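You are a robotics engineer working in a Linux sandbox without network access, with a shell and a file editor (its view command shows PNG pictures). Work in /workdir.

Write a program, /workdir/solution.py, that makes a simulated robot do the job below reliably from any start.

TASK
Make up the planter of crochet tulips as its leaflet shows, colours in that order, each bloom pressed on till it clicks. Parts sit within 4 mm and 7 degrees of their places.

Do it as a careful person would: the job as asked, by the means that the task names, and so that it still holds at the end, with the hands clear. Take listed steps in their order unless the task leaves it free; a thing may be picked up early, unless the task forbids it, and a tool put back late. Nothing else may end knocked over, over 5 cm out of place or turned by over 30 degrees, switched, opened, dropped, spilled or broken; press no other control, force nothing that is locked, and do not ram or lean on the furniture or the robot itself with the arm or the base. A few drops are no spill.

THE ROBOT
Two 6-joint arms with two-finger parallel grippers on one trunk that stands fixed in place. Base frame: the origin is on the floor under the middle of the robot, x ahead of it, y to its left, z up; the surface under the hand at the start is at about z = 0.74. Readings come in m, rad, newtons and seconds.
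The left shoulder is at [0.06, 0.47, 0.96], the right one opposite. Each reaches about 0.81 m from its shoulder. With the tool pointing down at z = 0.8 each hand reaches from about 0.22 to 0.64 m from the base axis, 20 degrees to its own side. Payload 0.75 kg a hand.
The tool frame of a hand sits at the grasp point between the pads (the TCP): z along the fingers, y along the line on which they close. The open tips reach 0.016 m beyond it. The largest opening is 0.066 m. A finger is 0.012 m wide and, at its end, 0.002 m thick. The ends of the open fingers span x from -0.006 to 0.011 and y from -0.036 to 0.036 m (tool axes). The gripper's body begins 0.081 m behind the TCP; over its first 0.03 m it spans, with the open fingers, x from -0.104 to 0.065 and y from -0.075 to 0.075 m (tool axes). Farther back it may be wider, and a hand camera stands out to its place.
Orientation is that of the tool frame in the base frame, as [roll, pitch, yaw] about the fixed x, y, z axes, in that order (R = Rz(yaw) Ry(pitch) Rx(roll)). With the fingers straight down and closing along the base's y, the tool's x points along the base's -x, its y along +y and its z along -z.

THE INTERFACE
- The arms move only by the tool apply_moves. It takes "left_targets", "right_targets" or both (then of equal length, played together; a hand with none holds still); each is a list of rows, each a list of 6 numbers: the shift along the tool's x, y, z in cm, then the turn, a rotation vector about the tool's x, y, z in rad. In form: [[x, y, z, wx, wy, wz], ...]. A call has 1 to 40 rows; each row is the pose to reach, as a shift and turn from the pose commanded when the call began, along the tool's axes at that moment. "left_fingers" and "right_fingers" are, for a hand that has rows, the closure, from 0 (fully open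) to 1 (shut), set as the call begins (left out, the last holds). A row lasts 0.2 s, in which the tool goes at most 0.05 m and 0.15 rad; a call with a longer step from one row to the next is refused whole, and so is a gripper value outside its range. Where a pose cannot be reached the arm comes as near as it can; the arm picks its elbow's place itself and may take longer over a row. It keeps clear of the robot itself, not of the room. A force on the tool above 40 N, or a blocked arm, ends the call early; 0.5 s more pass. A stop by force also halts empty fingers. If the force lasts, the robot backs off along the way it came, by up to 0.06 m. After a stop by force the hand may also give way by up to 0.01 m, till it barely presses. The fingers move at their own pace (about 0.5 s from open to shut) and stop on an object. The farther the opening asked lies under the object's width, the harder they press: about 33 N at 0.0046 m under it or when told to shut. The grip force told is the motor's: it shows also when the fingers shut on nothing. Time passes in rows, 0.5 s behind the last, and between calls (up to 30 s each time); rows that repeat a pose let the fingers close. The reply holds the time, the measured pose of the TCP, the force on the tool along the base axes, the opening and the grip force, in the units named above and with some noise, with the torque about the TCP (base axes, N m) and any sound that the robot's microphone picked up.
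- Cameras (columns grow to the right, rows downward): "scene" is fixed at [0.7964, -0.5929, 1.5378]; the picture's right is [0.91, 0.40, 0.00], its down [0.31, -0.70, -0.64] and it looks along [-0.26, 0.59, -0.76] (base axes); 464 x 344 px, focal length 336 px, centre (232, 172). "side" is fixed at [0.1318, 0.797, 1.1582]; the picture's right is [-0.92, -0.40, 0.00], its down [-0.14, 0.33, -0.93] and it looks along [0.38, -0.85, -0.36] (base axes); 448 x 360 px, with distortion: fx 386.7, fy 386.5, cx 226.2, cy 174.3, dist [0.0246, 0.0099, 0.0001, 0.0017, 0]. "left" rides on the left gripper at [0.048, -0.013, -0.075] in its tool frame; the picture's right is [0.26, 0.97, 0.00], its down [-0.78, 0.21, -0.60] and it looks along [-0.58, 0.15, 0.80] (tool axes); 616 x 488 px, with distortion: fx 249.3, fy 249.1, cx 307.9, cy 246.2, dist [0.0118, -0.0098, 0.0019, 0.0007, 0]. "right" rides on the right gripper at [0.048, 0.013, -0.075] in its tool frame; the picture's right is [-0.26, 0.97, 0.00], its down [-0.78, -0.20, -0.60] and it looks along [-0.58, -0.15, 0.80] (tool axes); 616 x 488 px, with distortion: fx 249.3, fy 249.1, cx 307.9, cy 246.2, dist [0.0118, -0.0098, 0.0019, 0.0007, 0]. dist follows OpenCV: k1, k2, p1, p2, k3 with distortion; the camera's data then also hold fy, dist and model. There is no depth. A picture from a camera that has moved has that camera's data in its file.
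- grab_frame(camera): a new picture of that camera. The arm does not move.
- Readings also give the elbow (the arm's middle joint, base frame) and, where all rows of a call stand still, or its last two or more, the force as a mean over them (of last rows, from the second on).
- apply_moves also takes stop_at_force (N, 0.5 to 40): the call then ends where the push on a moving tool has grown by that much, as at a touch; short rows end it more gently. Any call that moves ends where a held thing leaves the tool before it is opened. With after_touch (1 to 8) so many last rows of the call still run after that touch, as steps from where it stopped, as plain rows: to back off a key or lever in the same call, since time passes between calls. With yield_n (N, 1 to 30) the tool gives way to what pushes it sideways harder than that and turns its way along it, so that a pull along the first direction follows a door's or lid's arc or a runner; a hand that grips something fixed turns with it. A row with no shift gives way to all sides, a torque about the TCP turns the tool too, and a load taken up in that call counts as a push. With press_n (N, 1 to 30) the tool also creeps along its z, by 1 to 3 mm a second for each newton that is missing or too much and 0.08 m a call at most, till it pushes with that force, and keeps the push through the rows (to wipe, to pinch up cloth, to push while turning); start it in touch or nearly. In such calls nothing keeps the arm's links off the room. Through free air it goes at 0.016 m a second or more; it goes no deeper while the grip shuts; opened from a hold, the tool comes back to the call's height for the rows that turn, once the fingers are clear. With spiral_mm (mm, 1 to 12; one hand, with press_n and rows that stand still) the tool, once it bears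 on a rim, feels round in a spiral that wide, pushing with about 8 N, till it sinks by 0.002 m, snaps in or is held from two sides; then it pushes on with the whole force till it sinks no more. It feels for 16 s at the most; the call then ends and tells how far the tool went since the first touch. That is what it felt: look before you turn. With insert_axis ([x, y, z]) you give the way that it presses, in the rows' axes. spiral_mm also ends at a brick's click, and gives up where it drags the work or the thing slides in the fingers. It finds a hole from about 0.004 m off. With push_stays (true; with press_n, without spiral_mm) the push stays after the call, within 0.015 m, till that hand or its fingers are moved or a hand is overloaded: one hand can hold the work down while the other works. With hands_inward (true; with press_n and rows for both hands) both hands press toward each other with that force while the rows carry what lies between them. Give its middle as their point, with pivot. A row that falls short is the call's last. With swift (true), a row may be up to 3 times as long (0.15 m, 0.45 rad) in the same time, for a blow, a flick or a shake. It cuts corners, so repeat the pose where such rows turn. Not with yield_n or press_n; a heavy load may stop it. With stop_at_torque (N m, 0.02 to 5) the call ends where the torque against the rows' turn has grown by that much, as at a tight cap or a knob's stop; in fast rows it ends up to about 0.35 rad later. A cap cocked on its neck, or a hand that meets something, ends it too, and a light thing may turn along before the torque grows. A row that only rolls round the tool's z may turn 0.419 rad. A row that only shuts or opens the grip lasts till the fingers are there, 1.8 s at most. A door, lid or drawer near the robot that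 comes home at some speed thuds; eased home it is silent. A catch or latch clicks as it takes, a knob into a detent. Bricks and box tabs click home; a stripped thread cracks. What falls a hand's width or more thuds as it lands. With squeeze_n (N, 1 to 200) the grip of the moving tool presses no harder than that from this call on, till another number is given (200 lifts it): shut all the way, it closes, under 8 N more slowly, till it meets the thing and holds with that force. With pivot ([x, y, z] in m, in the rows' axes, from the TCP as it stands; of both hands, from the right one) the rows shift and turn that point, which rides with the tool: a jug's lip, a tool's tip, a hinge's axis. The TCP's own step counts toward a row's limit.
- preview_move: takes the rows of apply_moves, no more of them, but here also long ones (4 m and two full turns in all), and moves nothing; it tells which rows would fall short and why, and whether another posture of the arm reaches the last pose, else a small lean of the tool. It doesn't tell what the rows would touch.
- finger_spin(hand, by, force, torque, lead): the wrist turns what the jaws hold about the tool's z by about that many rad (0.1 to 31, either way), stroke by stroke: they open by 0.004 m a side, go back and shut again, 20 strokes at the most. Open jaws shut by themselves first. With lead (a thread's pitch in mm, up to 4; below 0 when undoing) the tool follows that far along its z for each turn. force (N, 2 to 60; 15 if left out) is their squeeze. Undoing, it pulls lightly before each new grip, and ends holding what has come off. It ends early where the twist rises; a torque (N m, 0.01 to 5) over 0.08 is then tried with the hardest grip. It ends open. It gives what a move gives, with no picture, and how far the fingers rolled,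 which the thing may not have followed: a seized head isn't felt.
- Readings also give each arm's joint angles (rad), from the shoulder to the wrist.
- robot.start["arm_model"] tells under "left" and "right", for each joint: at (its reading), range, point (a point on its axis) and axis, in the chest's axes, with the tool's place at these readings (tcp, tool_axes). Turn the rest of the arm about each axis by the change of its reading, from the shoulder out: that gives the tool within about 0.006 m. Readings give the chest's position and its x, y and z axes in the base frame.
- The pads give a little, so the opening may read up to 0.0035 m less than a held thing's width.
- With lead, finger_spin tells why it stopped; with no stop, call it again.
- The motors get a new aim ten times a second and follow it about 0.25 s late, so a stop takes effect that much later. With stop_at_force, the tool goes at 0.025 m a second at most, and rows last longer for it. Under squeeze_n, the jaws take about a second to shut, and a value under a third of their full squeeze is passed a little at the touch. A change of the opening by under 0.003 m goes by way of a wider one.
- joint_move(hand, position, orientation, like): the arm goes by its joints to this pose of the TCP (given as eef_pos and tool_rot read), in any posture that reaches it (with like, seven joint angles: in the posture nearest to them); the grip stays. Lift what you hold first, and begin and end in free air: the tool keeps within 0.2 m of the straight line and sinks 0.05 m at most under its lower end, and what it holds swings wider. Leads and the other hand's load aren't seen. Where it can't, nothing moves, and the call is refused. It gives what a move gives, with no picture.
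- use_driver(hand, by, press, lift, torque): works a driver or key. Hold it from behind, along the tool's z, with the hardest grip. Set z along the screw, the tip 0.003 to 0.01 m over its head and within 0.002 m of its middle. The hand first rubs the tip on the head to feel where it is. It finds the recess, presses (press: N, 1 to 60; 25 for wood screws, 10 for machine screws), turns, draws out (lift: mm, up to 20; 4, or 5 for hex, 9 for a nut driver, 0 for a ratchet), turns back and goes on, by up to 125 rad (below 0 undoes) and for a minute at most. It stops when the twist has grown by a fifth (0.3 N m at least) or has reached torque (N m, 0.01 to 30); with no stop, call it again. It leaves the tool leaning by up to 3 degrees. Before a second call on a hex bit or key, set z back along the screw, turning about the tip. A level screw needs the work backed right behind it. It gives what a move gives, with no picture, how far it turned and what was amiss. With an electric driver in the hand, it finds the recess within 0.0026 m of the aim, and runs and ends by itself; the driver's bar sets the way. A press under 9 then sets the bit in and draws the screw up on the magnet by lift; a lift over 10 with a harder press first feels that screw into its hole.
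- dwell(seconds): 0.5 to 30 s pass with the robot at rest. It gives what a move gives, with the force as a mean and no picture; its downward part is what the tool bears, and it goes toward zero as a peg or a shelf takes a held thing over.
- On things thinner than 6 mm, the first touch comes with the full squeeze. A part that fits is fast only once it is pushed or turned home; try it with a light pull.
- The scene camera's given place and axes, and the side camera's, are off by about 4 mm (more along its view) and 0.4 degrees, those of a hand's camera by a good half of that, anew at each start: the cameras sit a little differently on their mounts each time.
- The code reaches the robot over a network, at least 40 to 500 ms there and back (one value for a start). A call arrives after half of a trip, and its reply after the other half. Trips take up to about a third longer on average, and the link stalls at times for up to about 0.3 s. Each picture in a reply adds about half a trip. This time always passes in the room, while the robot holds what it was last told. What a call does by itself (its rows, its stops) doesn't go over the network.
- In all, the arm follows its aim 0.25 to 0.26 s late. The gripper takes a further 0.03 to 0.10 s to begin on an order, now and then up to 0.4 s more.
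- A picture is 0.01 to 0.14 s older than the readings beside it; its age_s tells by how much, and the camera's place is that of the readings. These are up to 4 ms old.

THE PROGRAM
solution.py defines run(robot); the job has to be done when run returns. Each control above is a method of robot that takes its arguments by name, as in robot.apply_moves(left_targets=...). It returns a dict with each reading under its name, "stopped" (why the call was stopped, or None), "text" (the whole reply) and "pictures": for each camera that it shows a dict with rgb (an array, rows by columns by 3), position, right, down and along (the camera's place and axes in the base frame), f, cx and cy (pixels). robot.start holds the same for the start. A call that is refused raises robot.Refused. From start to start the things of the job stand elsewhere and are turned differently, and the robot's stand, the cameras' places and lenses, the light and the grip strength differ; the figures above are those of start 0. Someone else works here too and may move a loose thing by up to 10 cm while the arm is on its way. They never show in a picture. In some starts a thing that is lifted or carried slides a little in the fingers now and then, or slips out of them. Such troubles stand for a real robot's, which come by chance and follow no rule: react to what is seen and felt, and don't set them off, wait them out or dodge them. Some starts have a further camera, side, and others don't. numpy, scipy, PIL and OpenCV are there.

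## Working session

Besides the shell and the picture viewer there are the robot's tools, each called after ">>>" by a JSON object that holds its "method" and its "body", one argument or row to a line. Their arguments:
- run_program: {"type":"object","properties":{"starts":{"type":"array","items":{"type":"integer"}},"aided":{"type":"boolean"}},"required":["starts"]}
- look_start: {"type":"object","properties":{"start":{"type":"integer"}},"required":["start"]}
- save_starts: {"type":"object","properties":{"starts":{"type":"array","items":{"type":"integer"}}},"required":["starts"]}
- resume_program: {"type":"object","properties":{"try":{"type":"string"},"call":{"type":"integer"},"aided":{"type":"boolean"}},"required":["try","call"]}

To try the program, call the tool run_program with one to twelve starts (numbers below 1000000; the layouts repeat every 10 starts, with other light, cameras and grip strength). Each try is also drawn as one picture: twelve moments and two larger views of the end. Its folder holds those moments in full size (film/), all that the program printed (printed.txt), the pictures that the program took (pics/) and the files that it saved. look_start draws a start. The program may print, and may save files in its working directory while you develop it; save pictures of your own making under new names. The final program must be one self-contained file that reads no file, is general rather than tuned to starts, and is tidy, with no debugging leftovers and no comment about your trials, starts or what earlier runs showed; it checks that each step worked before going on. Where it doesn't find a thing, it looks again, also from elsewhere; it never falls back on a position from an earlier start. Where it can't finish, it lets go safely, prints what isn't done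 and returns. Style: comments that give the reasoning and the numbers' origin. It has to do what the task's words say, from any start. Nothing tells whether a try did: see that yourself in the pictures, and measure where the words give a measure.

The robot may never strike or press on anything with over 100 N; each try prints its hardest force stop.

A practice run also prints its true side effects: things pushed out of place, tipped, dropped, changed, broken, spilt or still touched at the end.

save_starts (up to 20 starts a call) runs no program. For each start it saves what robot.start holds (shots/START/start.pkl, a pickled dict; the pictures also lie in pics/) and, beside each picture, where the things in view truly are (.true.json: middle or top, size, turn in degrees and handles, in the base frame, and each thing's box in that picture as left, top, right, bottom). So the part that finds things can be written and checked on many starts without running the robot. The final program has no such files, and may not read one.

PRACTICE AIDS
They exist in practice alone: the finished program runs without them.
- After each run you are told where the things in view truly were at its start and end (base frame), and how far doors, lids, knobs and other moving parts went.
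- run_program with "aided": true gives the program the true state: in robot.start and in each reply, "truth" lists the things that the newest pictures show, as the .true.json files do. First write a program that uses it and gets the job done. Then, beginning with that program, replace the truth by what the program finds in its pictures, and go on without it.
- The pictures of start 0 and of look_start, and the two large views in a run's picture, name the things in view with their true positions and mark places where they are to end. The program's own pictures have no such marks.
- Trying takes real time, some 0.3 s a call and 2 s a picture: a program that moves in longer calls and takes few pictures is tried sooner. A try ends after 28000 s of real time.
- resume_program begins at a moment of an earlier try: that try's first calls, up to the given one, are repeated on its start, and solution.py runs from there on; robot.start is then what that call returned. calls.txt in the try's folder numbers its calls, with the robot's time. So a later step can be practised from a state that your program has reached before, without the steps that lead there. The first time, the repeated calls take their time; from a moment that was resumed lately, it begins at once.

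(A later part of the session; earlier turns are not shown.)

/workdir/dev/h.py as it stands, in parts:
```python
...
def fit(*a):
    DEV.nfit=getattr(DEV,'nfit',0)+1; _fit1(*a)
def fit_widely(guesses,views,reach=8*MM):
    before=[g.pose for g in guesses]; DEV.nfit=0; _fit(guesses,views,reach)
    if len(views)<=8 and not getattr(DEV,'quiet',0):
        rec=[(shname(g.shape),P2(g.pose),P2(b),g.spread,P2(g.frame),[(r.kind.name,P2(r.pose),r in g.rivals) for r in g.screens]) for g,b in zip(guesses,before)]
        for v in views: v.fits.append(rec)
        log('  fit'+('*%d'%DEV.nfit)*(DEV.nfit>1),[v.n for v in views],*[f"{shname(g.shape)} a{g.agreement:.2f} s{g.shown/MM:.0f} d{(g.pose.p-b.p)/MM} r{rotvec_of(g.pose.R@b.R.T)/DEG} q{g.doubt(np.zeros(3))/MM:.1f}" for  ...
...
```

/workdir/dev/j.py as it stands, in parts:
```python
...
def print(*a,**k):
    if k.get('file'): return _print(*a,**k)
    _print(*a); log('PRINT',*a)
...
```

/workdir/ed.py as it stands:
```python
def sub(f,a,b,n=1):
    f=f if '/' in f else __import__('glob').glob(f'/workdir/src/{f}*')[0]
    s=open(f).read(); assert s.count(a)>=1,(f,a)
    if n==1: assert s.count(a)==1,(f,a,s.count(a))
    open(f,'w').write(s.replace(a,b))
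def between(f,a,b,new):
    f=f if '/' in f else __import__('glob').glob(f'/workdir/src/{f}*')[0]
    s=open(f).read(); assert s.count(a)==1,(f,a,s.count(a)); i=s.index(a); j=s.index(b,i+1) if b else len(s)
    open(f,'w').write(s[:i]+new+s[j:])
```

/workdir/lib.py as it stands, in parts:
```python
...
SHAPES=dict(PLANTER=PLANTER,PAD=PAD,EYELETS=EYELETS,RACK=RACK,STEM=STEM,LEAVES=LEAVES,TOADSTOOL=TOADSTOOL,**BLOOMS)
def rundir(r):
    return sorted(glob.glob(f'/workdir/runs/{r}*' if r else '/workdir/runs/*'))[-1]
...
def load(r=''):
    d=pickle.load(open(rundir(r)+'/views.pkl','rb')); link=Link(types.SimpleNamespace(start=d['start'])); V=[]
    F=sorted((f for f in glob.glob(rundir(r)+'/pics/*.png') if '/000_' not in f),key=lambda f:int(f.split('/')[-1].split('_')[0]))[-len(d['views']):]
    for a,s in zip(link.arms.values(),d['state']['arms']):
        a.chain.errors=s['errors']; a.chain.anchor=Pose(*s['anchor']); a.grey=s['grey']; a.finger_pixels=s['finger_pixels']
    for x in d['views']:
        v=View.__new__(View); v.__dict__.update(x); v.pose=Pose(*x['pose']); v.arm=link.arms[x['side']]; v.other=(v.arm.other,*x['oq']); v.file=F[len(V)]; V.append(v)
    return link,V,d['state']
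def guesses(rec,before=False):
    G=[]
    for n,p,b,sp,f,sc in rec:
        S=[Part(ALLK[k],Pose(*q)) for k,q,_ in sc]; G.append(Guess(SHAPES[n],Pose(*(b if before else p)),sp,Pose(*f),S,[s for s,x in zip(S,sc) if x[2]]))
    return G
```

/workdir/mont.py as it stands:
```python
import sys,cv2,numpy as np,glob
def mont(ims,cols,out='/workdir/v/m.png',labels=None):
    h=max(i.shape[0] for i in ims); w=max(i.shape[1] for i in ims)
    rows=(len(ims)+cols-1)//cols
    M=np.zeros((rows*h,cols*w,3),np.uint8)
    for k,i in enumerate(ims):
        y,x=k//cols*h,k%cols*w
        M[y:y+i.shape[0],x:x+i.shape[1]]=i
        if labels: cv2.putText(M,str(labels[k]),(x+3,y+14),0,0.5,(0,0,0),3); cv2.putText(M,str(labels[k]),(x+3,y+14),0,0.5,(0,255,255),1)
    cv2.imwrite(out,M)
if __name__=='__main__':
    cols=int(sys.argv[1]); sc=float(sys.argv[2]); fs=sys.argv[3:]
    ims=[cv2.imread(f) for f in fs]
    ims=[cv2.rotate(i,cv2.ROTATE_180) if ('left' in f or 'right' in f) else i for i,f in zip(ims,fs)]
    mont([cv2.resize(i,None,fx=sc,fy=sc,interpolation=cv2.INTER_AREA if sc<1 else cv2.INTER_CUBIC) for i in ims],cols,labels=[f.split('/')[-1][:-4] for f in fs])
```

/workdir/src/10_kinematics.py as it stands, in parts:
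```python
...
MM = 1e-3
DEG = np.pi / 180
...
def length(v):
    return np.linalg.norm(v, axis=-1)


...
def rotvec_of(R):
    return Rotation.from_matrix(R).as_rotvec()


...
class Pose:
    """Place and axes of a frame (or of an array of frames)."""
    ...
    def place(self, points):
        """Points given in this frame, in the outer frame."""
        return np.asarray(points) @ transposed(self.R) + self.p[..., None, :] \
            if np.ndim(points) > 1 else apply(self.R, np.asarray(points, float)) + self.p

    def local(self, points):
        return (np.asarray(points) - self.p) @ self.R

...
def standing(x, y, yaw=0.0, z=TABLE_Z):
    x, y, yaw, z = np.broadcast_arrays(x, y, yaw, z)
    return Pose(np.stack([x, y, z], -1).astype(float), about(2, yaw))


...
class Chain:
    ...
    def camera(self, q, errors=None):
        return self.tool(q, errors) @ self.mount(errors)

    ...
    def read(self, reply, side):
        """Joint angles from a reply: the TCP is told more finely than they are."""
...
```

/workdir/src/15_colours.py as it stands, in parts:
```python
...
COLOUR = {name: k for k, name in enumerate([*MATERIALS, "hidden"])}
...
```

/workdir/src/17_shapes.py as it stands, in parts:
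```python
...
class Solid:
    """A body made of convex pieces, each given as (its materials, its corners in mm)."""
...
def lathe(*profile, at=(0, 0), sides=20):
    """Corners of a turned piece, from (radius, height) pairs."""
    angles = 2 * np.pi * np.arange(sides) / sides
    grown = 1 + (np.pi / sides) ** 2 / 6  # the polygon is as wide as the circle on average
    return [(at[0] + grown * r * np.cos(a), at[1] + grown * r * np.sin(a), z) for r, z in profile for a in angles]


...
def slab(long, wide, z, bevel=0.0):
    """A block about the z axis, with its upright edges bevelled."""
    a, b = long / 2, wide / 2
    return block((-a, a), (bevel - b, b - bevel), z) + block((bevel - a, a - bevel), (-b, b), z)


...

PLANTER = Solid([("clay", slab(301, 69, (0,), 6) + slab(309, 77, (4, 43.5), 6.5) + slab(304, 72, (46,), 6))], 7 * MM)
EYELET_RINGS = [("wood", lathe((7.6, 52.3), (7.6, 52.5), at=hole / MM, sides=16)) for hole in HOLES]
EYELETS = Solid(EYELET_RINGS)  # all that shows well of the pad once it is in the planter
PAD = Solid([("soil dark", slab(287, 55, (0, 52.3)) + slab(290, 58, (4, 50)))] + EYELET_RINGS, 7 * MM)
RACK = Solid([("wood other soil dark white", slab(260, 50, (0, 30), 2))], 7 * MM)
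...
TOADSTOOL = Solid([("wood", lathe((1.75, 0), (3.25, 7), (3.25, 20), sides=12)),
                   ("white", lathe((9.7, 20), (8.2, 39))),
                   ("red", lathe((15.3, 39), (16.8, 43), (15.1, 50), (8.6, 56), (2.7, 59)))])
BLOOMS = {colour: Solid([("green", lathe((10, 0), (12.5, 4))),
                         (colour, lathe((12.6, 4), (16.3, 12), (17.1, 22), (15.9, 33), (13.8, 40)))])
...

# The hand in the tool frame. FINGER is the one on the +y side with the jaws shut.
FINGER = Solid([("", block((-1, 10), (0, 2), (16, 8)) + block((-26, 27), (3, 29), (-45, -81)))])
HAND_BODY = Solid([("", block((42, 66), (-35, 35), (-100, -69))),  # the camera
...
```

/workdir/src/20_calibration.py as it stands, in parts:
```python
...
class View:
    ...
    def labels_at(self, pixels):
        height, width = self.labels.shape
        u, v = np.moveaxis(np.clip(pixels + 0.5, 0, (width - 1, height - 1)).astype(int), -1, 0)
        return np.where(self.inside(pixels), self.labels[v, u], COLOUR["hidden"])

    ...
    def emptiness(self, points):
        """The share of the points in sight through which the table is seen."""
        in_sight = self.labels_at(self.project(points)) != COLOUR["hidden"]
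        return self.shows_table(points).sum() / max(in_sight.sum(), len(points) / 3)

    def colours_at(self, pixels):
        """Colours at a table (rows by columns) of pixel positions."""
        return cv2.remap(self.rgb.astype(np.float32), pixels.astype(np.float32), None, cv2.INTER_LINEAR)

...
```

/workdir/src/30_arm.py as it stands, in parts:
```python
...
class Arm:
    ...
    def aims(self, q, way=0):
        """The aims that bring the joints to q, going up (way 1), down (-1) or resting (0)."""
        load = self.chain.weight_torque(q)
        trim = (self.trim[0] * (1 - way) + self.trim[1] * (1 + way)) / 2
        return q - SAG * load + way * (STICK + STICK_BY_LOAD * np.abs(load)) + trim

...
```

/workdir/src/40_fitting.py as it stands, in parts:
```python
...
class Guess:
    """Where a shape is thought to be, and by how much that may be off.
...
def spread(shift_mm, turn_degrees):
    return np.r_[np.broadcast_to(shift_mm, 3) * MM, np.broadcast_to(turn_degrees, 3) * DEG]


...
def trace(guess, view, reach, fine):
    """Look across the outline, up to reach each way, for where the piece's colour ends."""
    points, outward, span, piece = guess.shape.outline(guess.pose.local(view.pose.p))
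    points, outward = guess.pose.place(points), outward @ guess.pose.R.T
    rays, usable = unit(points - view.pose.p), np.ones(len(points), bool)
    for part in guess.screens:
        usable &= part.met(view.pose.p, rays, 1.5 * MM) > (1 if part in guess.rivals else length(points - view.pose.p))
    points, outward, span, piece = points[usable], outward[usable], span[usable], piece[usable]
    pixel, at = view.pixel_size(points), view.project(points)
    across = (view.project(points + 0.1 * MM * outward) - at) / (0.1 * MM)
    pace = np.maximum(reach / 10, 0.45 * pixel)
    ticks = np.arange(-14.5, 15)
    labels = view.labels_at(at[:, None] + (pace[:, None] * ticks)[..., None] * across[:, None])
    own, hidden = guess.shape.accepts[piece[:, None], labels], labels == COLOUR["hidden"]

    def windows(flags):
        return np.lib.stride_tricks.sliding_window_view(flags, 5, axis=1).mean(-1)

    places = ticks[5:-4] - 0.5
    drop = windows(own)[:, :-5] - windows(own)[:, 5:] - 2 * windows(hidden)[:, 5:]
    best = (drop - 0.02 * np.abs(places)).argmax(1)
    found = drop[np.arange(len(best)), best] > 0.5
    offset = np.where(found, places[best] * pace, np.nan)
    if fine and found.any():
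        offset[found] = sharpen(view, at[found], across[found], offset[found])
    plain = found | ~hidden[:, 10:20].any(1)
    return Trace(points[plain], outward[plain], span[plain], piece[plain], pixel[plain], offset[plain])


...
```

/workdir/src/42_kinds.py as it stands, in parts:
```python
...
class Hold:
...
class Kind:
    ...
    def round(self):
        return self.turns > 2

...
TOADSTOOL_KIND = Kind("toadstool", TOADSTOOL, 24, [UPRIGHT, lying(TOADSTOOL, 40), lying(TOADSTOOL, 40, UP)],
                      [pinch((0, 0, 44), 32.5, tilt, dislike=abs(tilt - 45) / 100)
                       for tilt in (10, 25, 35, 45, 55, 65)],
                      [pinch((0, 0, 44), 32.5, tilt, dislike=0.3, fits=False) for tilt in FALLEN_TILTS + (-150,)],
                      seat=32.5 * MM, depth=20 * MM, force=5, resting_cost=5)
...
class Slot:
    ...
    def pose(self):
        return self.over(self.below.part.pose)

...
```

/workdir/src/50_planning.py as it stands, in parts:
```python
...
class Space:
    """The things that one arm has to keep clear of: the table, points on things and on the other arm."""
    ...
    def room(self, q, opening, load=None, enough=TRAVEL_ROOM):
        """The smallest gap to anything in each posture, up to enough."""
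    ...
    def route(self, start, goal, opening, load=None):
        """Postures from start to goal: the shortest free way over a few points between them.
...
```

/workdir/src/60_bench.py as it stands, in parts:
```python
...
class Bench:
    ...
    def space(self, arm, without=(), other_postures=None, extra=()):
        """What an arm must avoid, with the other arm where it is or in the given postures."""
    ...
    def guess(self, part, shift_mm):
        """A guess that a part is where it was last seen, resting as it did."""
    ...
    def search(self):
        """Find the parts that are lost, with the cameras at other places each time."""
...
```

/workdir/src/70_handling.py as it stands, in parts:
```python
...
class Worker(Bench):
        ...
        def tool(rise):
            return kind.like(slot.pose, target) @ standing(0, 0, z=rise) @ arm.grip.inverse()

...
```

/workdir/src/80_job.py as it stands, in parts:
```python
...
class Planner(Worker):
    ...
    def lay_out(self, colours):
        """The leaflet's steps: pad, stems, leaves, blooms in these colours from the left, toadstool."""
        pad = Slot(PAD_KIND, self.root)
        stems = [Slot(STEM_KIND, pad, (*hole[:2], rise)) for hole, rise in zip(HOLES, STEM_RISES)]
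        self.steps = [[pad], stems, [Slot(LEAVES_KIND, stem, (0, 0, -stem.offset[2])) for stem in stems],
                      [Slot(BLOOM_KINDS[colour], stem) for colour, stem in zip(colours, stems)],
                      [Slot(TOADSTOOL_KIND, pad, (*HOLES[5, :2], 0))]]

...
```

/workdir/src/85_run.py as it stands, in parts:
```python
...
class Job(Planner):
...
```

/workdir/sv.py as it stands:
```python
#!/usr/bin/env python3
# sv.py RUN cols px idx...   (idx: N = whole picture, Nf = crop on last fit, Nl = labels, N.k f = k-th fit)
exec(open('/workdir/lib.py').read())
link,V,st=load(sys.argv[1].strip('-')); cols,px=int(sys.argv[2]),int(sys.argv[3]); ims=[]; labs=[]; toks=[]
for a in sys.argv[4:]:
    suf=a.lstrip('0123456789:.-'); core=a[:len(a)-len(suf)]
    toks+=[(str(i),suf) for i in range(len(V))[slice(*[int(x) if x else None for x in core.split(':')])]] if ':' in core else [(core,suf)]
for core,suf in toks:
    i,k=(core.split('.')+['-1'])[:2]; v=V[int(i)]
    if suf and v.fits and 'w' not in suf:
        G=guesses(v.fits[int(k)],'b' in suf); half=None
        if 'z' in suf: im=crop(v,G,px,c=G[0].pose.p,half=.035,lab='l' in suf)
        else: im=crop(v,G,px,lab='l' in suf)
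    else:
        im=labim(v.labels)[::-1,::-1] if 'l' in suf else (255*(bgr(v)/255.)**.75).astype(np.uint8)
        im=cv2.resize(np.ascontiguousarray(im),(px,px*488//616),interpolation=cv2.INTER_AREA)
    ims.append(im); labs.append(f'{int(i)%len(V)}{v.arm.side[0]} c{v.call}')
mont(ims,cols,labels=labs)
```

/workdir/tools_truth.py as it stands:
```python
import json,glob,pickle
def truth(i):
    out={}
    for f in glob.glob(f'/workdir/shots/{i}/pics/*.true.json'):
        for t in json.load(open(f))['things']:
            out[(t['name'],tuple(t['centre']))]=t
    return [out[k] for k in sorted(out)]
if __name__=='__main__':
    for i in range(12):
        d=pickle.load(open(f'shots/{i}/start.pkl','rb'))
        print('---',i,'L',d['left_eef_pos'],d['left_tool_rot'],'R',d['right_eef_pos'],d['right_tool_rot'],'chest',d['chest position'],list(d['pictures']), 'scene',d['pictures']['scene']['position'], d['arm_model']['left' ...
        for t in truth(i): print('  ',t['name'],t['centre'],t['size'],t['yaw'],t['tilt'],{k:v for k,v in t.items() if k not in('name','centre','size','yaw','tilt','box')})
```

```bash
cd /workdir; export OMP_NUM_THREADS=1 OPENBLAS_NUM_THREADS=1
cat > dev/shapefit2.py <<'E'
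# refit dims on recorded fits of runs: shapefit2.py name run:idx ...
exec(open('/workdir/lib.py').read())
def bloom(c): return lambda p:[("green "+c,lathe((p[0],p[1]),(p[2],5),(p[3],10),(p[4],16),(p[5],22),(p[6],29),(p[7],35),(p[8],p[9])))]
M={'bloom':(bloom,[9,1,13,15.3,16.6,17.1,16.5,15.3,13.8,40],[2,2,2,1,1,1,1,1,1,.3],2.5),
   'PAD':(lambda c:lambda p:[("soil dark",slab(p[0],p[1],(0,28))),("soil dark",slab(p[2],p[3],(28,50))+slab(p[2]-2*p[4],p[3]-2*p[4],(p[5],)))]+EYELET_RINGS,[286,54,290,58,1.5,52.3],[3,3,2,2,1,1],7),
   'PLANTER':(lambda c:lambda p:[("clay",slab(p[5]-2*p[0],p[6]-2*p[0],(0,),p[2])+slab(p[5],p[6],(p[3],46-p[4]),p[2])+slab(p[5]-2*p[1],p[6]-2*p[1],(46,),p[2]))],[4,2.5,6.3,4,2.5,309,77],[2,2,2,2,2,1,1],7)}
name=sys.argv[1]; f,p0,sg,spc=M[name]; p0=np.array(p0,float); p=p0.copy(); sg=np.array(sg,float)
inst=[]
for run in sys.argv[2:]:
    link,V,st=load(run); recs={}
    for v in V:
        for rec in v.fits: recs.setdefault(id(rec),(rec,[]))[1].append(v)
    for rec,vs in recs.values():
        for g,r in zip(guesses(rec),rec):
            if len(vs)>1 and (r[0]==name or name=='bloom' and r[0] in('red','yellow','purple','pink')): inst.append((r[0],g,vs))
    if name!='bloom':
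        k={'PAD':1,'PLANTER':0}[name]; ck=pickle.load(open(sorted(glob.glob(rundir(run)+'/ck*.pkl'),key=lambda f:int(f.split('ck')[-1][:-4]))[0],'rb'))
        inst.append((name,Guess(SHAPES[name],Pose(*ck['state']['parts'][k][0]),spread((3,3,.3),(.3,.3,1))),V[:30]))
print(len(inst),'instances')
for it in range(4):
    rows=[]; ag=[]
    for k,(c,g,vs) in enumerate(inst):
        g.shape=Solid(f(c)(p),spc*MM); g.frame=Pose(g.pose.p,g.frame.R); fit([g],vs,3*MM); ag.append(g.agreement)
        for v in vs:
            e=trace(g,v,2*MM,True); ok=np.isfinite(e.offset); o=e.outward[ok]@g.pose.R; P=g.pose.local(e.points[ok])
            rows.append(np.c_[o,(o*P).sum(1)+e.offset[ok],e.piece[ok],np.full(ok.sum(),k),np.sqrt(e.span[ok]/(4*MM))/np.hypot(.5*e.pixel[ok],.4*MM),P[:,2]])
    R=np.vstack(rows); pc=R[:,4].astype(int); kk=R[:,5].astype(int)
    def res(x):
        P=f('red')(x[:len(p)]); t=x[len(p):].reshape(-1,3)*MM; h=np.zeros(len(R))
        for j,(_,c) in enumerate(P): h[pc==j]=(R[pc==j,:3]@np.array(c).T*MM).max(1,initial=-9)
        return np.r_[(h+(R[:,:3]*t[kk]).sum(1)-R[:,3])*R[:,6],5*(x[:len(p)]-p0)/sg,t.ravel()/MM/3]
    r=least_squares(lambda x:(lambda r:np.r_[np.sign(r[:len(R)])*np.sqrt(np.log1p(r[:len(R)]**2)),r[len(R):]])(res(x)),np.r_[p,np.zeros(3*len(inst))],max_nfev=8); p=r.x[:len(p)]
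    e=res(r.x)[:len(R)]/R[:,6]/MM
    print(name,p.round(1),'agree',np.mean(ag).round(2),'mad',np.median(np.abs(e)).round(2),flush=True)
for lo in range(0,int(R[:,7].max()/MM)+1,5):
    s=(R[:,7]/MM>=lo)&(R[:,7]/MM<lo+5)
    if s.sum()>5: print(lo,s.sum(),np.median(e[s]).round(2),np.median(np.abs(e[s])).round(2),end=' | ')
E
(python dev/shapefit2.py PAD 043_start7 043_start2 043_start5 043_start3 > /tmp/a.txt 2>&1; python dev/shapefit2.py PLANTER 043_start7 043_start2 043_start5 043_start3 >> /tmp/a.txt 2>&1) & python dev/shapefit2.py bloom 043_start5; wait; echo; cat /tmp/a.txt
```

```text
11 instances
bloom [ 9.   0.7 13.8 15.6 17.2 17.1 16.7 15.3 14.1 40.1] agree 0.74 mad 0.35
bloom [ 9.5  0.7 13.9 15.9 16.8 17.2 16.5 15.4 14.  40. ] agree 0.79 mad 0.31
bloom [ 9.8  0.8 13.9 15.9 17.2 17.1 16.6 15.3 14.1 40. ] agree 0.8 mad 0.3
bloom [ 9.3  0.7 14.  16.1 16.6 17.3 16.5 15.4 14.  40.1] agree 0.81 mad 0.32
0 411 -0.12 0.39 | 5 211 0.03 0.2 | 10 124 -0.07 0.17 | 15 126 -0.08 0.24 | 20 45 -0.16 0.38 | 25 46 0.01 0.2 | 30 42 -0.01 0.29 | 35 76 -0.01 0.34 | 40 315 -0.13 0.58 | 
32 instances
PAD [285.3  52.7 288.   58.3   0.7  52.3] agree 0.71 mad 0.7
PAD [285.2  52.3 287.7  57.9   0.3  52.2] agree 0.73 mad 0.69
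PAD [285.2  52.4 287.8  57.8   0.3  52.2] agree 0.73 mad 0.72
PAD [285.6  52.3 287.9  57.8   0.3  52.1] agree 0.74 mad 0.7
0 785 0.06 1.37 | 10 61 -0.24 1.57 | 15 65 -0.37 1.48 | 20 51 -0.15 0.95 | 25 162 -0.21 1.67 | 30 78 0.23 1.17 | 35 77 0.08 0.64 | 40 81 0.21 0.81 | 45 119 0.22 0.88 | 50 8573 0.06 0.62 | 19 instances
PLANTER [  4.3   2.6   5.8   3.6   2.6 308.8  76.6] agree 0.72 mad 1.86
PLANTER [  5.    2.8   5.9   3.6   2.7 308.6  76.5] agree 0.74 mad 2.06
PLANTER [  5.    3.    5.8   3.5   2.7 308.3  76.4] agree 0.75 mad 2.09
PLANTER [  5.    3.1   5.8   3.6   2.8 308.2  76.3] agree 0.76 mad 2.07
0 2311 -0.07 2.4 | 5 99 1.04 3.25 | 10 100 0.29 2.54 | 20 101 0.04 2.52 | 25 99 -0.03 2.75 | 30 98 -0.22 3.0 | 35 101 -0.32 2.8 | 40 1881 0.16 2.38 | 45 1405 -0.03 0.63 | 
```

```bash
cd /workdir; export OMP_NUM_THREADS=1 OPENBLAS_NUM_THREADS=1
python - <<'E'
from ed import *
sub('lib.py',"v.file=F[len(V)]; V.append(v)","v.file=F[len(V)]; V.append(v)\n        if x['call']<67 and len(V)<=30 and 'ck66.pkl' in os.listdir(rundir(r)): v.pose=v.arm.chain.camera(v.q)")
E
sed -n 1,225p src/20_calibration.py | grep -n "def \|lens\|focal" | head -50
(python dev/shapefit2.py PAD 043_start7 043_start2 043_start5 043_start3 > /tmp/a.txt 2>&1) & python dev/shapefit2.py PLANTER 043_start7 043_start2 043_start5 043_start3; wait; echo; cat /tmp/a.txt
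```

```text
10:    def __init__(self, picture, arm, other):
14:        self.lens = np.array([[picture["f"], 0, picture["cx"]],
17:        self.focal = picture["f"]
20:    def project(self, points):
25:        r2 = np.minimum(x * x + y * y, 3.0)  # the lens model ends at the corners
31:        return np.stack([u, v], -1) * np.diag(self.lens)[:2] + self.lens[:2, 2]
33:    def normalised(self, pixels):
37:        return cv2.undistortPoints(pixels, self.lens, self.distortion)[:, 0]
39:    def rays(self, pixels):
43:    def at_height(self, pixels, z):
47:    def inside(self, pixels, border=2):
52:    def pixel_size(self, point):
53:        return length(point - self.pose.p) / self.focal
56:    def hands(self):
69:    def labels(self):
72:    def labels_at(self, pixels):
77:    def shows_table(self, points):
82:    def emptiness(self, points):
87:    def colours_at(self, pixels):
92:    def keypoints(self):
103:def meet(origins, directions):
111:def match(first, second):
127:                                   np.eye(3), cv2.RANSAC, 0.999, 0.8 / first.focal)
133:def feature_tracks(views):
161:def calibrate(views, chains):
171:    focal = views[0].focal
175:    def cameras(x):
183:    def blocks(values, column_block):
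197:        miss = (local[:, :2] / depth - flat) * focal
200:                                   -(local[:, :2] / depth)[:, :, None]], axis=2) * (focal / depth)[:, None]
19 instances
PLANTER [  4.3   2.6   5.8   3.6   2.6 308.8  76.6] agree 0.72 mad 1.86
PLANTER [  5.    2.8   5.9   3.6   2.7 308.6  76.5] agree 0.74 mad 2.06
PLANTER [  5.    3.    5.8   3.5   2.7 308.3  76.4] agree 0.75 mad 2.09
PLANTER [  5.    3.1   5.8   3.6   2.8 308.2  76.3] agree 0.76 mad 2.07
0 2311 -0.07 2.4 | 5 99 1.04 3.25 | 10 100 0.29 2.54 | 20 101 0.04 2.52 | 25 99 -0.03 2.75 | 30 98 -0.22 3.0 | 35 101 -0.32 2.8 | 40 1881 0.16 2.38 | 45 1405 -0.03 0.63 | 
32 instances
PAD [285.3  52.7 288.   58.3   0.7  52.3] agree 0.71 mad 0.7
PAD [285.2  52.3 287.7  57.9   0.3  52.2] agree 0.73 mad 0.69
PAD [285.2  52.4 287.8  57.8   0.3  52.2] agree 0.73 mad 0.72
PAD [285.6  52.3 287.9  57.8   0.3  52.1] agree 0.74 mad 0.7
0 785 0.06 1.37 | 10 61 -0.24 1.57 | 15 65 -0.37 1.48 | 20 51 -0.15 0.95 | 25 162 -0.21 1.67 | 30 78 0.23 1.17 | 35 77 0.08 0.64 | 40 81 0.21 0.81 | 45 119 0.22 0.88 | 50 8573 0.06 0.62 | Traceback (most recent call last):
  File "<stdin>", line 2, in <module>
  File "/workdir/ed.py", line 2, in sub
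    f=f if '/' in f else __import__('glob').glob(f'/workdir/src/{f}*')[0]
                         ~~~~~~~~~~~~~~~~~~~~~~~~~~~~~~~~~~~~~~~~~~~~~^^^
IndexError: list index out of range
```

```bash
cd /workdir; export OMP_NUM_THREADS=1 OPENBLAS_NUM_THREADS=1
python - <<'E'
from ed import *
sub('./lib.py',"v.file=F[len(V)]; V.append(v)","v.file=F[len(V)]; V.append(v)\n        if x['call']<67 and len(V)<=30 and 'ck66.pkl' in os.listdir(rundir(r)): v.pose=v.arm.chain.camera(v.q)")
E
(python dev/shapefit2.py PAD 043_start7 043_start2 043_start5 043_start3 > /tmp/a.txt 2>&1) & python dev/shapefit2.py PLANTER 043_start7 043_start2 043_start5 043_start3; wait; echo; cat /tmp/a.txt
```

```text
19 instances
PLANTER [  5.    2.2   5.8   3.7   1.9 308.2  76.4] agree 0.87 mad 0.54
PLANTER [  5.    2.3   5.8   3.7   1.9 308.1  76.3] agree 0.88 mad 0.54
PLANTER [  5.    2.4   5.8   3.6   1.9 308.1  76.3] agree 0.89 mad 0.53
PLANTER [  4.9   2.4   5.8   3.6   1.9 308.1  76.3] agree 0.88 mad 0.54
0 3857 0.23 0.73 | 5 158 0.54 0.79 | 10 156 0.22 0.49 | 20 160 0.07 0.49 | 25 163 0.02 0.49 | 30 166 -0.02 0.45 | 40 4159 -0.04 0.46 | 45 1515 0.03 0.41 | 
32 instances
PAD [285.4  54.1 288.5  58.3   0.8  52. ] agree 0.8 mad 0.59
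PAD [285.4  54.  288.1  57.7   0.2  51.8] agree 0.8 mad 0.58
PAD [285.5  54.  288.   57.4   0.   51.7] agree 0.81 mad 0.56
PAD [285.5  54.  288.1  57.4   0.   51.7] agree 0.81 mad 0.56
0 1613 -0.03 0.66 | 10 119 0.11 0.61 | 15 112 0.1 0.61 | 20 89 0.2 0.59 | 25 232 -0.11 0.61 | 30 133 0.27 0.5 | 35 135 0.2 0.45 | 40 141 0.19 0.43 | 45 132 0.26 0.46 | 50 15021 -0.04 0.55 | 
```

```bash
cd /workdir; export OMP_NUM_THREADS=1 OPENBLAS_NUM_THREADS=1
python - <<'E'
exec(open('/workdir/lib.py').read())
link,V,st=load('043_start5'); last=None
for i,v in enumerate(V):
    t=[t for t in v.truth if 'toad' in t['name']]
    if t and (t[0]['centre'],t[0]['tilt'])!=last: last=(t[0]['centre'],t[0]['tilt']); print(i,v.call,last)
print([ (i,v.call) for i,v in enumerate(V) if 345<v.call<372])
E
sed -n 350,358p runs/043_start5/calls.txt | cut -c1-200
```

```text
0 6 ([0.438, 0.11, 0.769], 0)
88 356 ([0.361, 0.108, 0.752], 70)
[(84, 346), (85, 347), (86, 350), (87, 351), (88, 356), (89, 362), (90, 365), (91, 366)]
350 621.3 s grab_frame
351 621.5 s grab_frame
352 626.6 s apply_moves
353 629.2 s apply_moves
354 630.2 s apply_moves
355 637.6 s apply_moves
356 637.7 s grab_frame
357 640.2 s apply_moves
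358 642.6 s apply_moves
```

```bash
cd /workdir; export OMP_NUM_THREADS=1 OPENBLAS_NUM_THREADS=1
python - <<'E'
exec(open('/workdir/lib.py').read())
link,V,st=load('043_start5')
for i in range(70,92):
    v=V[i]; t=[t for t in v.truth if 'toad' in t['name']]
    print(i,v.arm.side[0],v.call,t and (t[0]['centre'],t[0]['tilt']),'%.2f'%v.emptiness(standing(.44,.11).place(TOADSTOOL.skin)),'%.2f'%length(v.pose.p-[.44,.11,.74]),end=' | ')
E
sed -n 72,90p src/20_calibration.py; ./sv.py 043_start5 2 600 87 88 89 90
```

```text
70 r 268 ([0.438, 0.11, 0.769], 0) 0.00 0.31 | 71 l 273 ([0.438, 0.11, 0.769], 0) 0.00 0.15 | 72 l 283 ([0.438, 0.11, 0.769], 0) 0.00 0.18 | 73 r 286 ([0.438, 0.11, 0.769], 0) 0.00 0.34 | 74 l 287 ([0.438, 0.11, 0.769], 0) 0.00 0.18 | 75 r 289 ([0.438, 0.11, 0.769], 0) 0.00 0.36 | 76 l 307 ([0.438, 0.11, 0.769], 0) 0.00 0.13 | 77 r 308 ([0.438, 0.11, 0.769], 0) 0.00 0.36 | 78 l 311 ([0.438, 0.11, 0.769], 0) 0.00 0.16 | 79 r 312 ([0.438, 0.11, 0.769], 0) 0.00 0.36 | 80 l 317 ([0.438, 0.11, 0.769], 0) 0.00 0.18 | 81 l 323 ([0.438, 0.11, 0.769], 0) 0.00 0.20 | 82 r 326 ([0.438, 0.11, 0.769], 0) 0.00 0.37 | 83 l 327 ([0.438, 0.11, 0.769], 0) 0.00 0.18 | 84 l 346 ([0.438, 0.11, 0.769], 0) 0.00 0.14 | 85 r 347 ([0.438, 0.11, 0.769], 0) 0.00 0.37 | 86 l 350 ([0.438, 0.11, 0.769], 0) 0.00 0.18 | 87 r 351 ([0.438, 0.11, 0.769], 0) 0.00 0.37 | 88 l 356 ([0.361, 0.108, 0.752], 70) 0.00 0.17 | 89 l 362 ([0.361, 0.108, 0.752], 70) 0.00 0.15 | 90 r 365 ([0.361, 0.108, 0.752], 70) 0.00 0.33 | 91 l 366 ([0.361, 0.108, 0.752], 70) 0.00 0.22 |     def labels_at(self, pixels):
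        height, width = self.labels.shape
        u, v = np.moveaxis(np.clip(pixels + 0.5, 0, (width - 1, height - 1)).astype(int), -1, 0)
        return np.where(self.inside(pixels), self.labels[v, u], COLOUR["hidden"])

    def shows_table(self, points):
        """Whether the table is seen through these points, with two pixels to spare."""
        pixels = self.project(points)[:, None] + [(0, 0), (2, 0), (-2, 0), (0, 2), (0, -2)]
        return (self.labels_at(pixels) == COLOUR["table"]).all(1)

    def emptiness(self, points):
        """The share of the points in sight through which the table is seen."""
        in_sight = self.labels_at(self.project(points)) != COLOUR["hidden"]
        return self.shows_table(points).sum() / max(in_sight.sum(), len(points) / 3)

    def colours_at(self, pixels):
        """Colours at a table (rows by columns) of pixel positions."""
        return cv2.remap(self.rgb.astype(np.float32), pixels.astype(np.float32), None, cv2.INTER_LINEAR)
```

View /workdir/v/m.png

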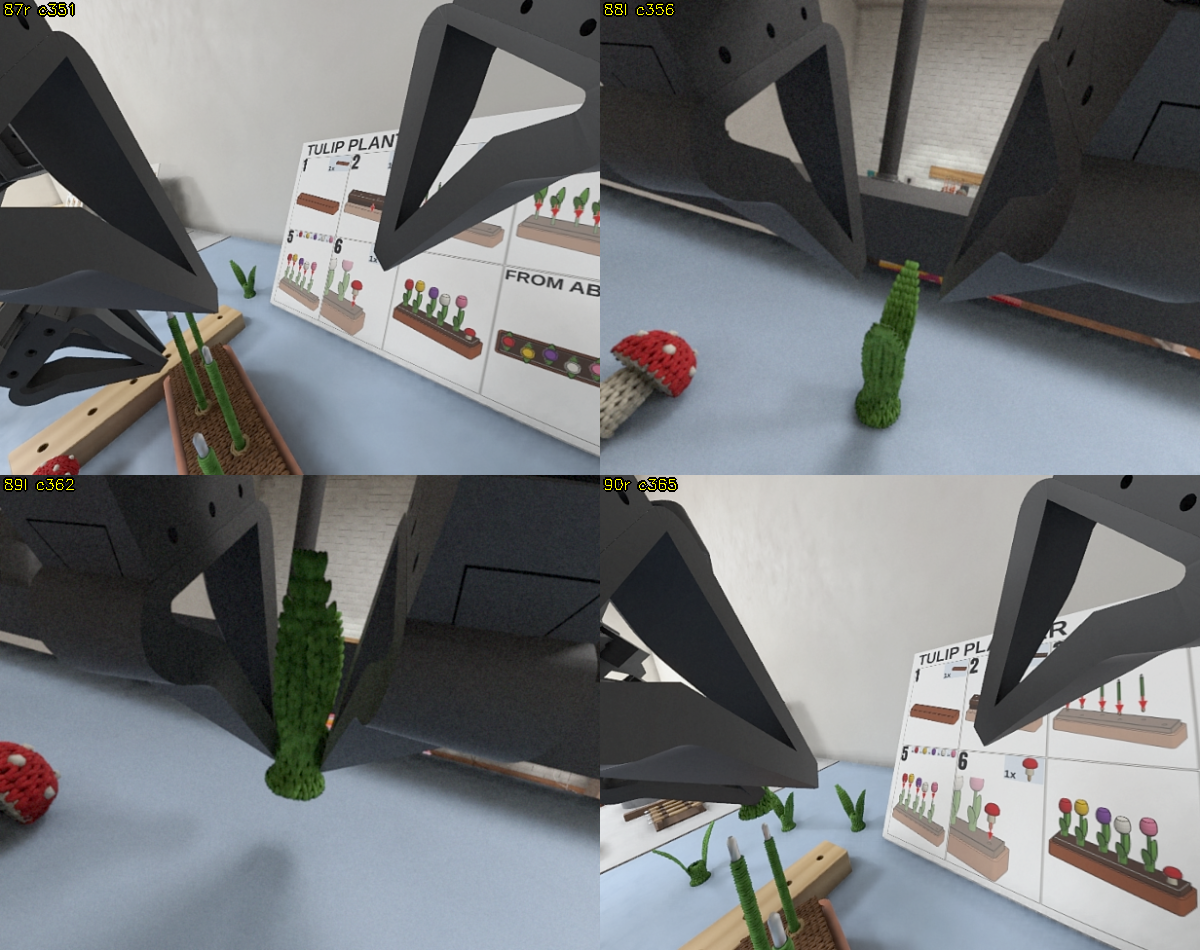

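```bash
cd /workdir; export OMP_NUM_THREADS=1 OPENBLAS_NUM_THREADS=1
cat > dev/ck.py <<'E'
# offline Job from a checkpoint: b=ckjob('043_start5',352)
exec(open('/workdir/lib.py').read())
def ckjob(run,call):
    d=pickle.load(open(rundir(run)+f'/ck{call}.pkl','rb')); b=Job(types.SimpleNamespace(start=d['start'])); s=d['state']
    for a,x in zip(b.arms,s['arms']):
        for k in('trim','aim','aim_known','grey','finger_pixels'): setattr(a,k,x[k])
        a.chain.errors=x['errors']; a.chain.anchor=Pose(*x['anchor']); a.grip=x['grip'] and Pose(*x['grip']); a.held=None if x['held'] is None else b.parts[x['held']]
        a.q=2*a.aim-a.aims(a.aim)
    for p,(pose,f,l) in zip(b.parts,s['parts']): p.pose=pose and Pose(*pose); p.fitted=f; p.lost=l
    b.clutter.seen_through=s['seen'].astype(int); e=s['extra']
    b.lay_out(e['colours']); b.path=e['path'] and Pose(*e['path']); b.decided=e['decided']
    for x,(k,done) in zip(b.slots,e['slots']): x.part=None if k is None else b.parts[k]; x.done=x.clicked=done
    for a,h in zip(b.arms,e['holds']): a.hold=h and Hold(Pose(*h[0]),h[1],fits=h[2])
    return b
E
python - <<'E'
exec(open('/workdir/dev/ck.py').read())
b=ckjob('043_start5',352); link,V,st=load('043_start5'); L=b.arms[0]
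L.q=V[86].q; toad=next(p for p in b.parts if p.kind is TOADSTOOL_KIND)
path=b.space(L).route(L.q,V[88].q,.034); S=Space(L,toad.skin)
print(len(path)); print((S.room(path,.034,enough=.2)/MM).round()); print((L.chain.tool(path).p[::6]*100).round())
E
ls runs/043_start5; sed -n 353,355p runs/043_start5/calls.txt
```

```text
50
[ 80.  84.  89.  88.  79.  70.  60.  49.  42.  40.  42.  42.  42.  42.  42.  43.  46.  50.  54.  58.  59.  60.  60.  58.  59.  67.  78.  88.  97. 104. 110. 115. 117.
 118. 117. 114. 110. 107. 103. 101.  94.  87.  80.  73.  69.  63.  58.  56.  57.  53.]
[[52.  6. 88.]
 [50. 10. 87.]
 [48. 13. 86.]
 [44. 16. 87.]
 [41. 18. 88.]
 [37. 19. 89.]
 [34. 20. 92.]
 [33. 21. 90.]
 [32. 21. 84.]]
calls.txt
ck101.pkl
ck142.pkl
ck178.pkl
ck219.pkl
ck269.pkl
ck313.pkl
ck352.pkl
ck387.pkl
ck425.pkl
ck444.pkl
ck480.pkl
ck501.pkl
ck536.pkl
ck557.pkl
ck597.pkl
ck627.pkl
ck66.pkl
ck664.pkl
ck704.pkl
ck725.pkl
ck735.pkl
ck745.pkl
ck84.pkl
film
film.png
log.txt
pics
printed.txt
solution.py
views.pkl
353 629.2 s apply_moves
354 630.2 s apply_moves
355 637.6 s apply_moves
```

```bash
cd /workdir; export OMP_NUM_THREADS=1 OPENBLAS_NUM_THREADS=1
python - <<'E'
from ed import *
sub('17','''PAD = Solid([("soil dark", slab(287, 55, (0, 52.3)) + slab(290, 58, (4, 50)))] + EYELET_RINGS, 7 * MM)''',
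'''PAD = Solid([("soil dark", slab(286, 54, (0, 28))), ("soil dark", slab(289, 57.8, (28, 52)))] + EYELET_RINGS, 7 * MM)''')
sub('17','''slab(301, 69, (0,), 6) + slab(309, 77, (4, 43.5), 6.5) + slab(304, 72, (46,), 6)''','''slab(299, 67, (0,), 6) + slab(308.4, 76.5, (3.6, 44), 6) + slab(303.5, 71.5, (46,), 6)''')
between('17','BLOOMS = {colour','\n# The hand in the tool frame','''BLOOMS = {colour: Solid([(colour + " green", lathe((9.5, 0.7), (13.9, 5), (14.8, 7))),
                         (colour + " dark" * (colour == "white"),  # white yarn looks dark in the hand's shadow
                          lathe((14.8, 7), (16, 10), (16.9, 16), (17.2, 22), (16.5, 29), (15.4, 35), (14, 40)))])
          for colour in ("red", "yellow", "purple", "white", "pink")}
''')
sub('40','''    labels = view.labels_at(at[:, None] + (pace[:, None] * ticks)[..., None] * across[:, None])
    own, hidden = guess.shape.accepts[piece[:, None], labels], labels == COLOUR["hidden"]
''','''    samples = at[:, None] + (pace[:, None] * ticks)[..., None] * across[:, None]
    labels = view.labels_at(samples)
    own, hidden = guess.shape.accepts[piece[:, None], labels], labels == COLOUR["hidden"]
    if (own & (labels == COLOUR["white"])).any():  # white yarn ends where brighter paper or wall begins
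        brightness = view.colours_at(samples).sum(-1)
        own &= (labels != COLOUR["white"]) | (brightness < 1.3 * np.percentile(brightness[:, :10], 75, axis=1)[:, None])
''')
sub('20','''        return cv2.remap(self.rgb.astype(np.float32), pixels.astype(np.float32), None, cv2.INTER_LINEAR)''',
'''        return cv2.remap(self.rgb, pixels.astype(np.float32), None, cv2.INTER_LINEAR).astype(float)''')
E
cat > dev/refit.py <<'E'
# refit.py RUN regex : redo recorded fits with the present code; prints agreement and the offset from truth
exec(open('/workdir/lib.py').read())
import re
np.set_printoptions(precision=1,suppress=True,linewidth=170)
def records(run,pat):
    link,V,st=load(run); recs={}
    for i,v in enumerate(V):
        v.n=i
        for rec in v.fits: recs.setdefault(id(rec),(rec,[]))[1].append(v)
    return [(rec,vs) for rec,vs in sorted(recs.values(),key=lambda r:r[1][-1].n) if re.search(pat,rec[0][0])]
def terr(g,name,v):
    key={'PLANTER':'planter','PAD':'pad','EYELETS':'pad','LEAVES':'leaf','STEM':'stem','TOADSTOOL':'toad'}.get(name,'bloom')
    c=(PAD if name=='EYELETS' else g.shape).corners; p=g.pose.place((c.min(0)*[1,1,0]+c.max(0))/2)
    T=[t for t in v.truth if key in t['name']]
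    if not T: return ''
    t=min(T,key=lambda t:length(np.array(t['centre'])-p)); e=(np.array(t['centre'])-p)/MM
    return f"T{e} t{np.arccos(min(g.pose.R[2,2],1))/DEG:.0f}/{t['tilt']}" if length(e)<30 else ''
if __name__=='__main__':
  for rec,vs in records(sys.argv[1],sys.argv[2]):
    G=guesses(rec,True); B=[g.pose for g in G]; t0=time.time(); fit_widely(G,vs,5*MM)
    print([v.n for v in vs],*[f"{r[0]} a{g.agreement:.2f} s{g.shown/MM:.0f} d{(g.pose.p-b.p)/MM} r{rotvec_of(g.pose.R@b.R.T)/DEG} {terr(g,r[0],vs[-1])}" if k==0 else terr(g,r[0],vs[-1]) for k,(g,b,r) in enumerate(zip(G,B,rec))],'%.1fs'%(time.time()-t0))
E
python dev/refit.py 043_start5 'red|yellow|purple|white' | head -34 | cut -c1-170
```

```text
[140] red a0.81 s91 d[ 2. -1.  1.] r[0.  0.  1.1] T[-4.6  1.1 -1. ] t0/0 0.1s
[141] red a0.81 s79 d[-1.6  0.9 -0.2] r[0.9 1.  0. ] T[-5.   0.4 -1. ] t1/0 0.1s
[142, 143] red a0.78 s140 d[ 0.3  0.4 -1. ] r[-0.6  0.3  0.1] T[-1.7 -1.9 -0.1] t1/1 T[-2.6 -1.4  0. ] t0/0 0.1s
[144, 145] red a0.87 s255 d[ 0.7  0.5 -0.9] r[-0.3  0.2  0.2] T[-2.3 -1.7 -0.7] t0/0 0.1s
[146] yellow a0.85 s143 d[-0.1  0.6  0.1] r[-0.  -0.1  1.5] T[-2.6 -0.4 -0.1] t0/0 0.1s
[147] yellow a0.75 s95 d[ 0.4 -1.4 -0.8] r[-2.1  0.5 -0. ] T[-3.3  0.2  0.2] t3/0 0.1s
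[148, 149] yellow a0.82 s184 d[-1.4  1.2  1.1] r[3.1 3.2 0.1] T[-2.4 -2.2  0.1] t5/8 T[-1.8 -1.8 -0. ] t3/2 0.1s
[148, 149, 150] yellow a0.82 s244 d[-1.6  1.3  0.8] r[3.5 3.5 0. ] T[-1.4 -2.2 -0.1] t5/8 T[-1.6 -0.8 -0.1] t2/2 0.1s
[151, 152] yellow a0.83 s181 d[0.2 0.2 0.6] r[ 1.  -0.1  0. ] T[-1.5 -2.2 -0.1] t3/5 T[-1.7 -1.2 -0.2] t2/2 0.1s
[153, 154] yellow a0.85 s267 d[5.3 2.3 0.4] r[-1.   2.6 -0.1] T[-2.2 -2.1 -0.5] t3/3 0.1s
[155] purple a0.83 s144 d[ 1.8 -0.8  0.9] r[ 0.1  0.  -2.3] T[-5.  -0.7 -0.9] t0/0 0.1s
[156] purple a0.83 s89 d[-0.9 -0.5  1.5] r[-1.   0.2 -0. ] T[-4.   0.7 -2.3] t1/0 0.1s
[157, 158] purple a0.77 s129 d[ 1.8  0.7 -0.6] r[ 0.8 -1.4  0.1] T[-0.8 -1.2 -1.5] t1/1 T[-1.6 -0.9 -0.4] t0/0 0.1s
[157, 158, 159] purple a0.78 s154 d[ 2.9  1.1 -1.2] r[ 1.4 -2.6  0.1] T[-1.3 -1.3 -0.3] t3/1 T[-1.9 -1.  -0.4] t0/0 0.1s
[160, 161] purple a0.72 s135 d[-2.5 -0.9  1.2] r[-3.3  9.4  0.8] T[-0.8 -1.7 -0.2] t9/16 T[-1.8 -1.4 -0.7] t0/0 0.1s
[162, 163] purple a0.79 s138 d[-0.7  0.9 -0.5] r[ 1.5 -0.9  0. ] T[-0.9 -1.5 -1.1] t2/3 T[-1.4 -0.9 -0.8] t0/0 0.1s
[164, 165] purple a0.81 s238 d[ 1.1 -1.1 -0.4] r[ 0.8  0.7 -0.1] T[-2.1 -1.7 -0.9] t1/1 0.1s
[166] white a0.46 s78 d[ 0.5  0.4 -0.3] r[ 0.  -0.1 -1.1]  0.2s
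[167] white a0.42 s51 d[ 3.8  4.7 -1.2] r[ 2.3 -2.   1. ]  0.3s
[168, 169] white a0.72 s137 d[-0.4  0.2  0.2] r[-0.   0.1  0. ]  T[-2.2 -2.1  0.3] t1/1 0.1s
[168, 169, 170] white a0.79 s192 d[-1.1 -0.3 -0.2] r[-0.1  0.4  0. ]  T[-2.1 -2.   0.3] t1/1 0.1s
[168, 169, 170, 171] white a0.74 s230 d[-1.5 -0.7 -0.4] r[-0.2  1.  -0. ]  T[-2.2 -2.   0.3] t1/1 0.1s
[172, 173] white a0.72 s136 d[-0.7  0.1  0.3] r[-0.1  0.2  0. ]  T[-2.3 -2.   0.3] t1/1 0.1s
[172, 173, 174] white a0.75 s186 d[-0.9 -0.4  0. ] r[-0.3  0.7 -0. ]  T[-2.3 -2.   0.3] t1/1 0.1s
[172, 173, 174, 175] white a0.75 s236 d[-1.1 -0.4 -0.1] r[-0.2  0.8 -0. ]  T[-2.3 -1.9  0.3] t1/1 0.1s
[176, 177] white a0.76 s147 d[-1.2 -0.1  0.6] r[-0.5  0.8  0.1]  T[-2.2 -2.   0.3] t1/1 0.1s
[176, 177, 178] white a0.77 s179 d[-1.6 -0.7 -0. ] r[-0.8  1.1  0.1]  T[-2.2 -2.1  0.3] t1/1 0.1s
[176, 177, 178, 179] white a0.75 s230 d[-1.8 -1.2 -0. ] r[-1.3  1.7  0. ]  T[-2.2 -2.   0.3] t1/1 0.1s
[180, 181] white a0.82 s125 d[-1.4 -0.   0.7] r[-0.  0. -0.]  T[-2.3 -2.1  0.3] t1/1 0.1s
[180, 181, 182] white a0.76 s179 d[-1.5 -0.4  0.3] r[-0.7  1.3  0. ]  T[-2.4 -2.1  0.3] t1/1 0.1s
[180, 181, 182, 183] white a0.74 s223 d[-1.2 -0.3  0.2] r[-0.5  1.3  0. ]  T[-2.5 -2.1  0.3] t1/1 0.1s
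[184] white a0.71 s78 d[0.8 0.4 2.2] r[-0.  -0.5 -0. ]  0.1s
[185] white a0.77 s130 d[-1.8  2.3  0.6] r[-0.1  0.   1.8]  0.1s
```

```bash
cd /workdir; export OMP_NUM_THREADS=1 OPENBLAS_NUM_THREADS=1; ./sv.py 043_start5 4 320 166f 166l 167f 167l
```

```text
(no output)
```

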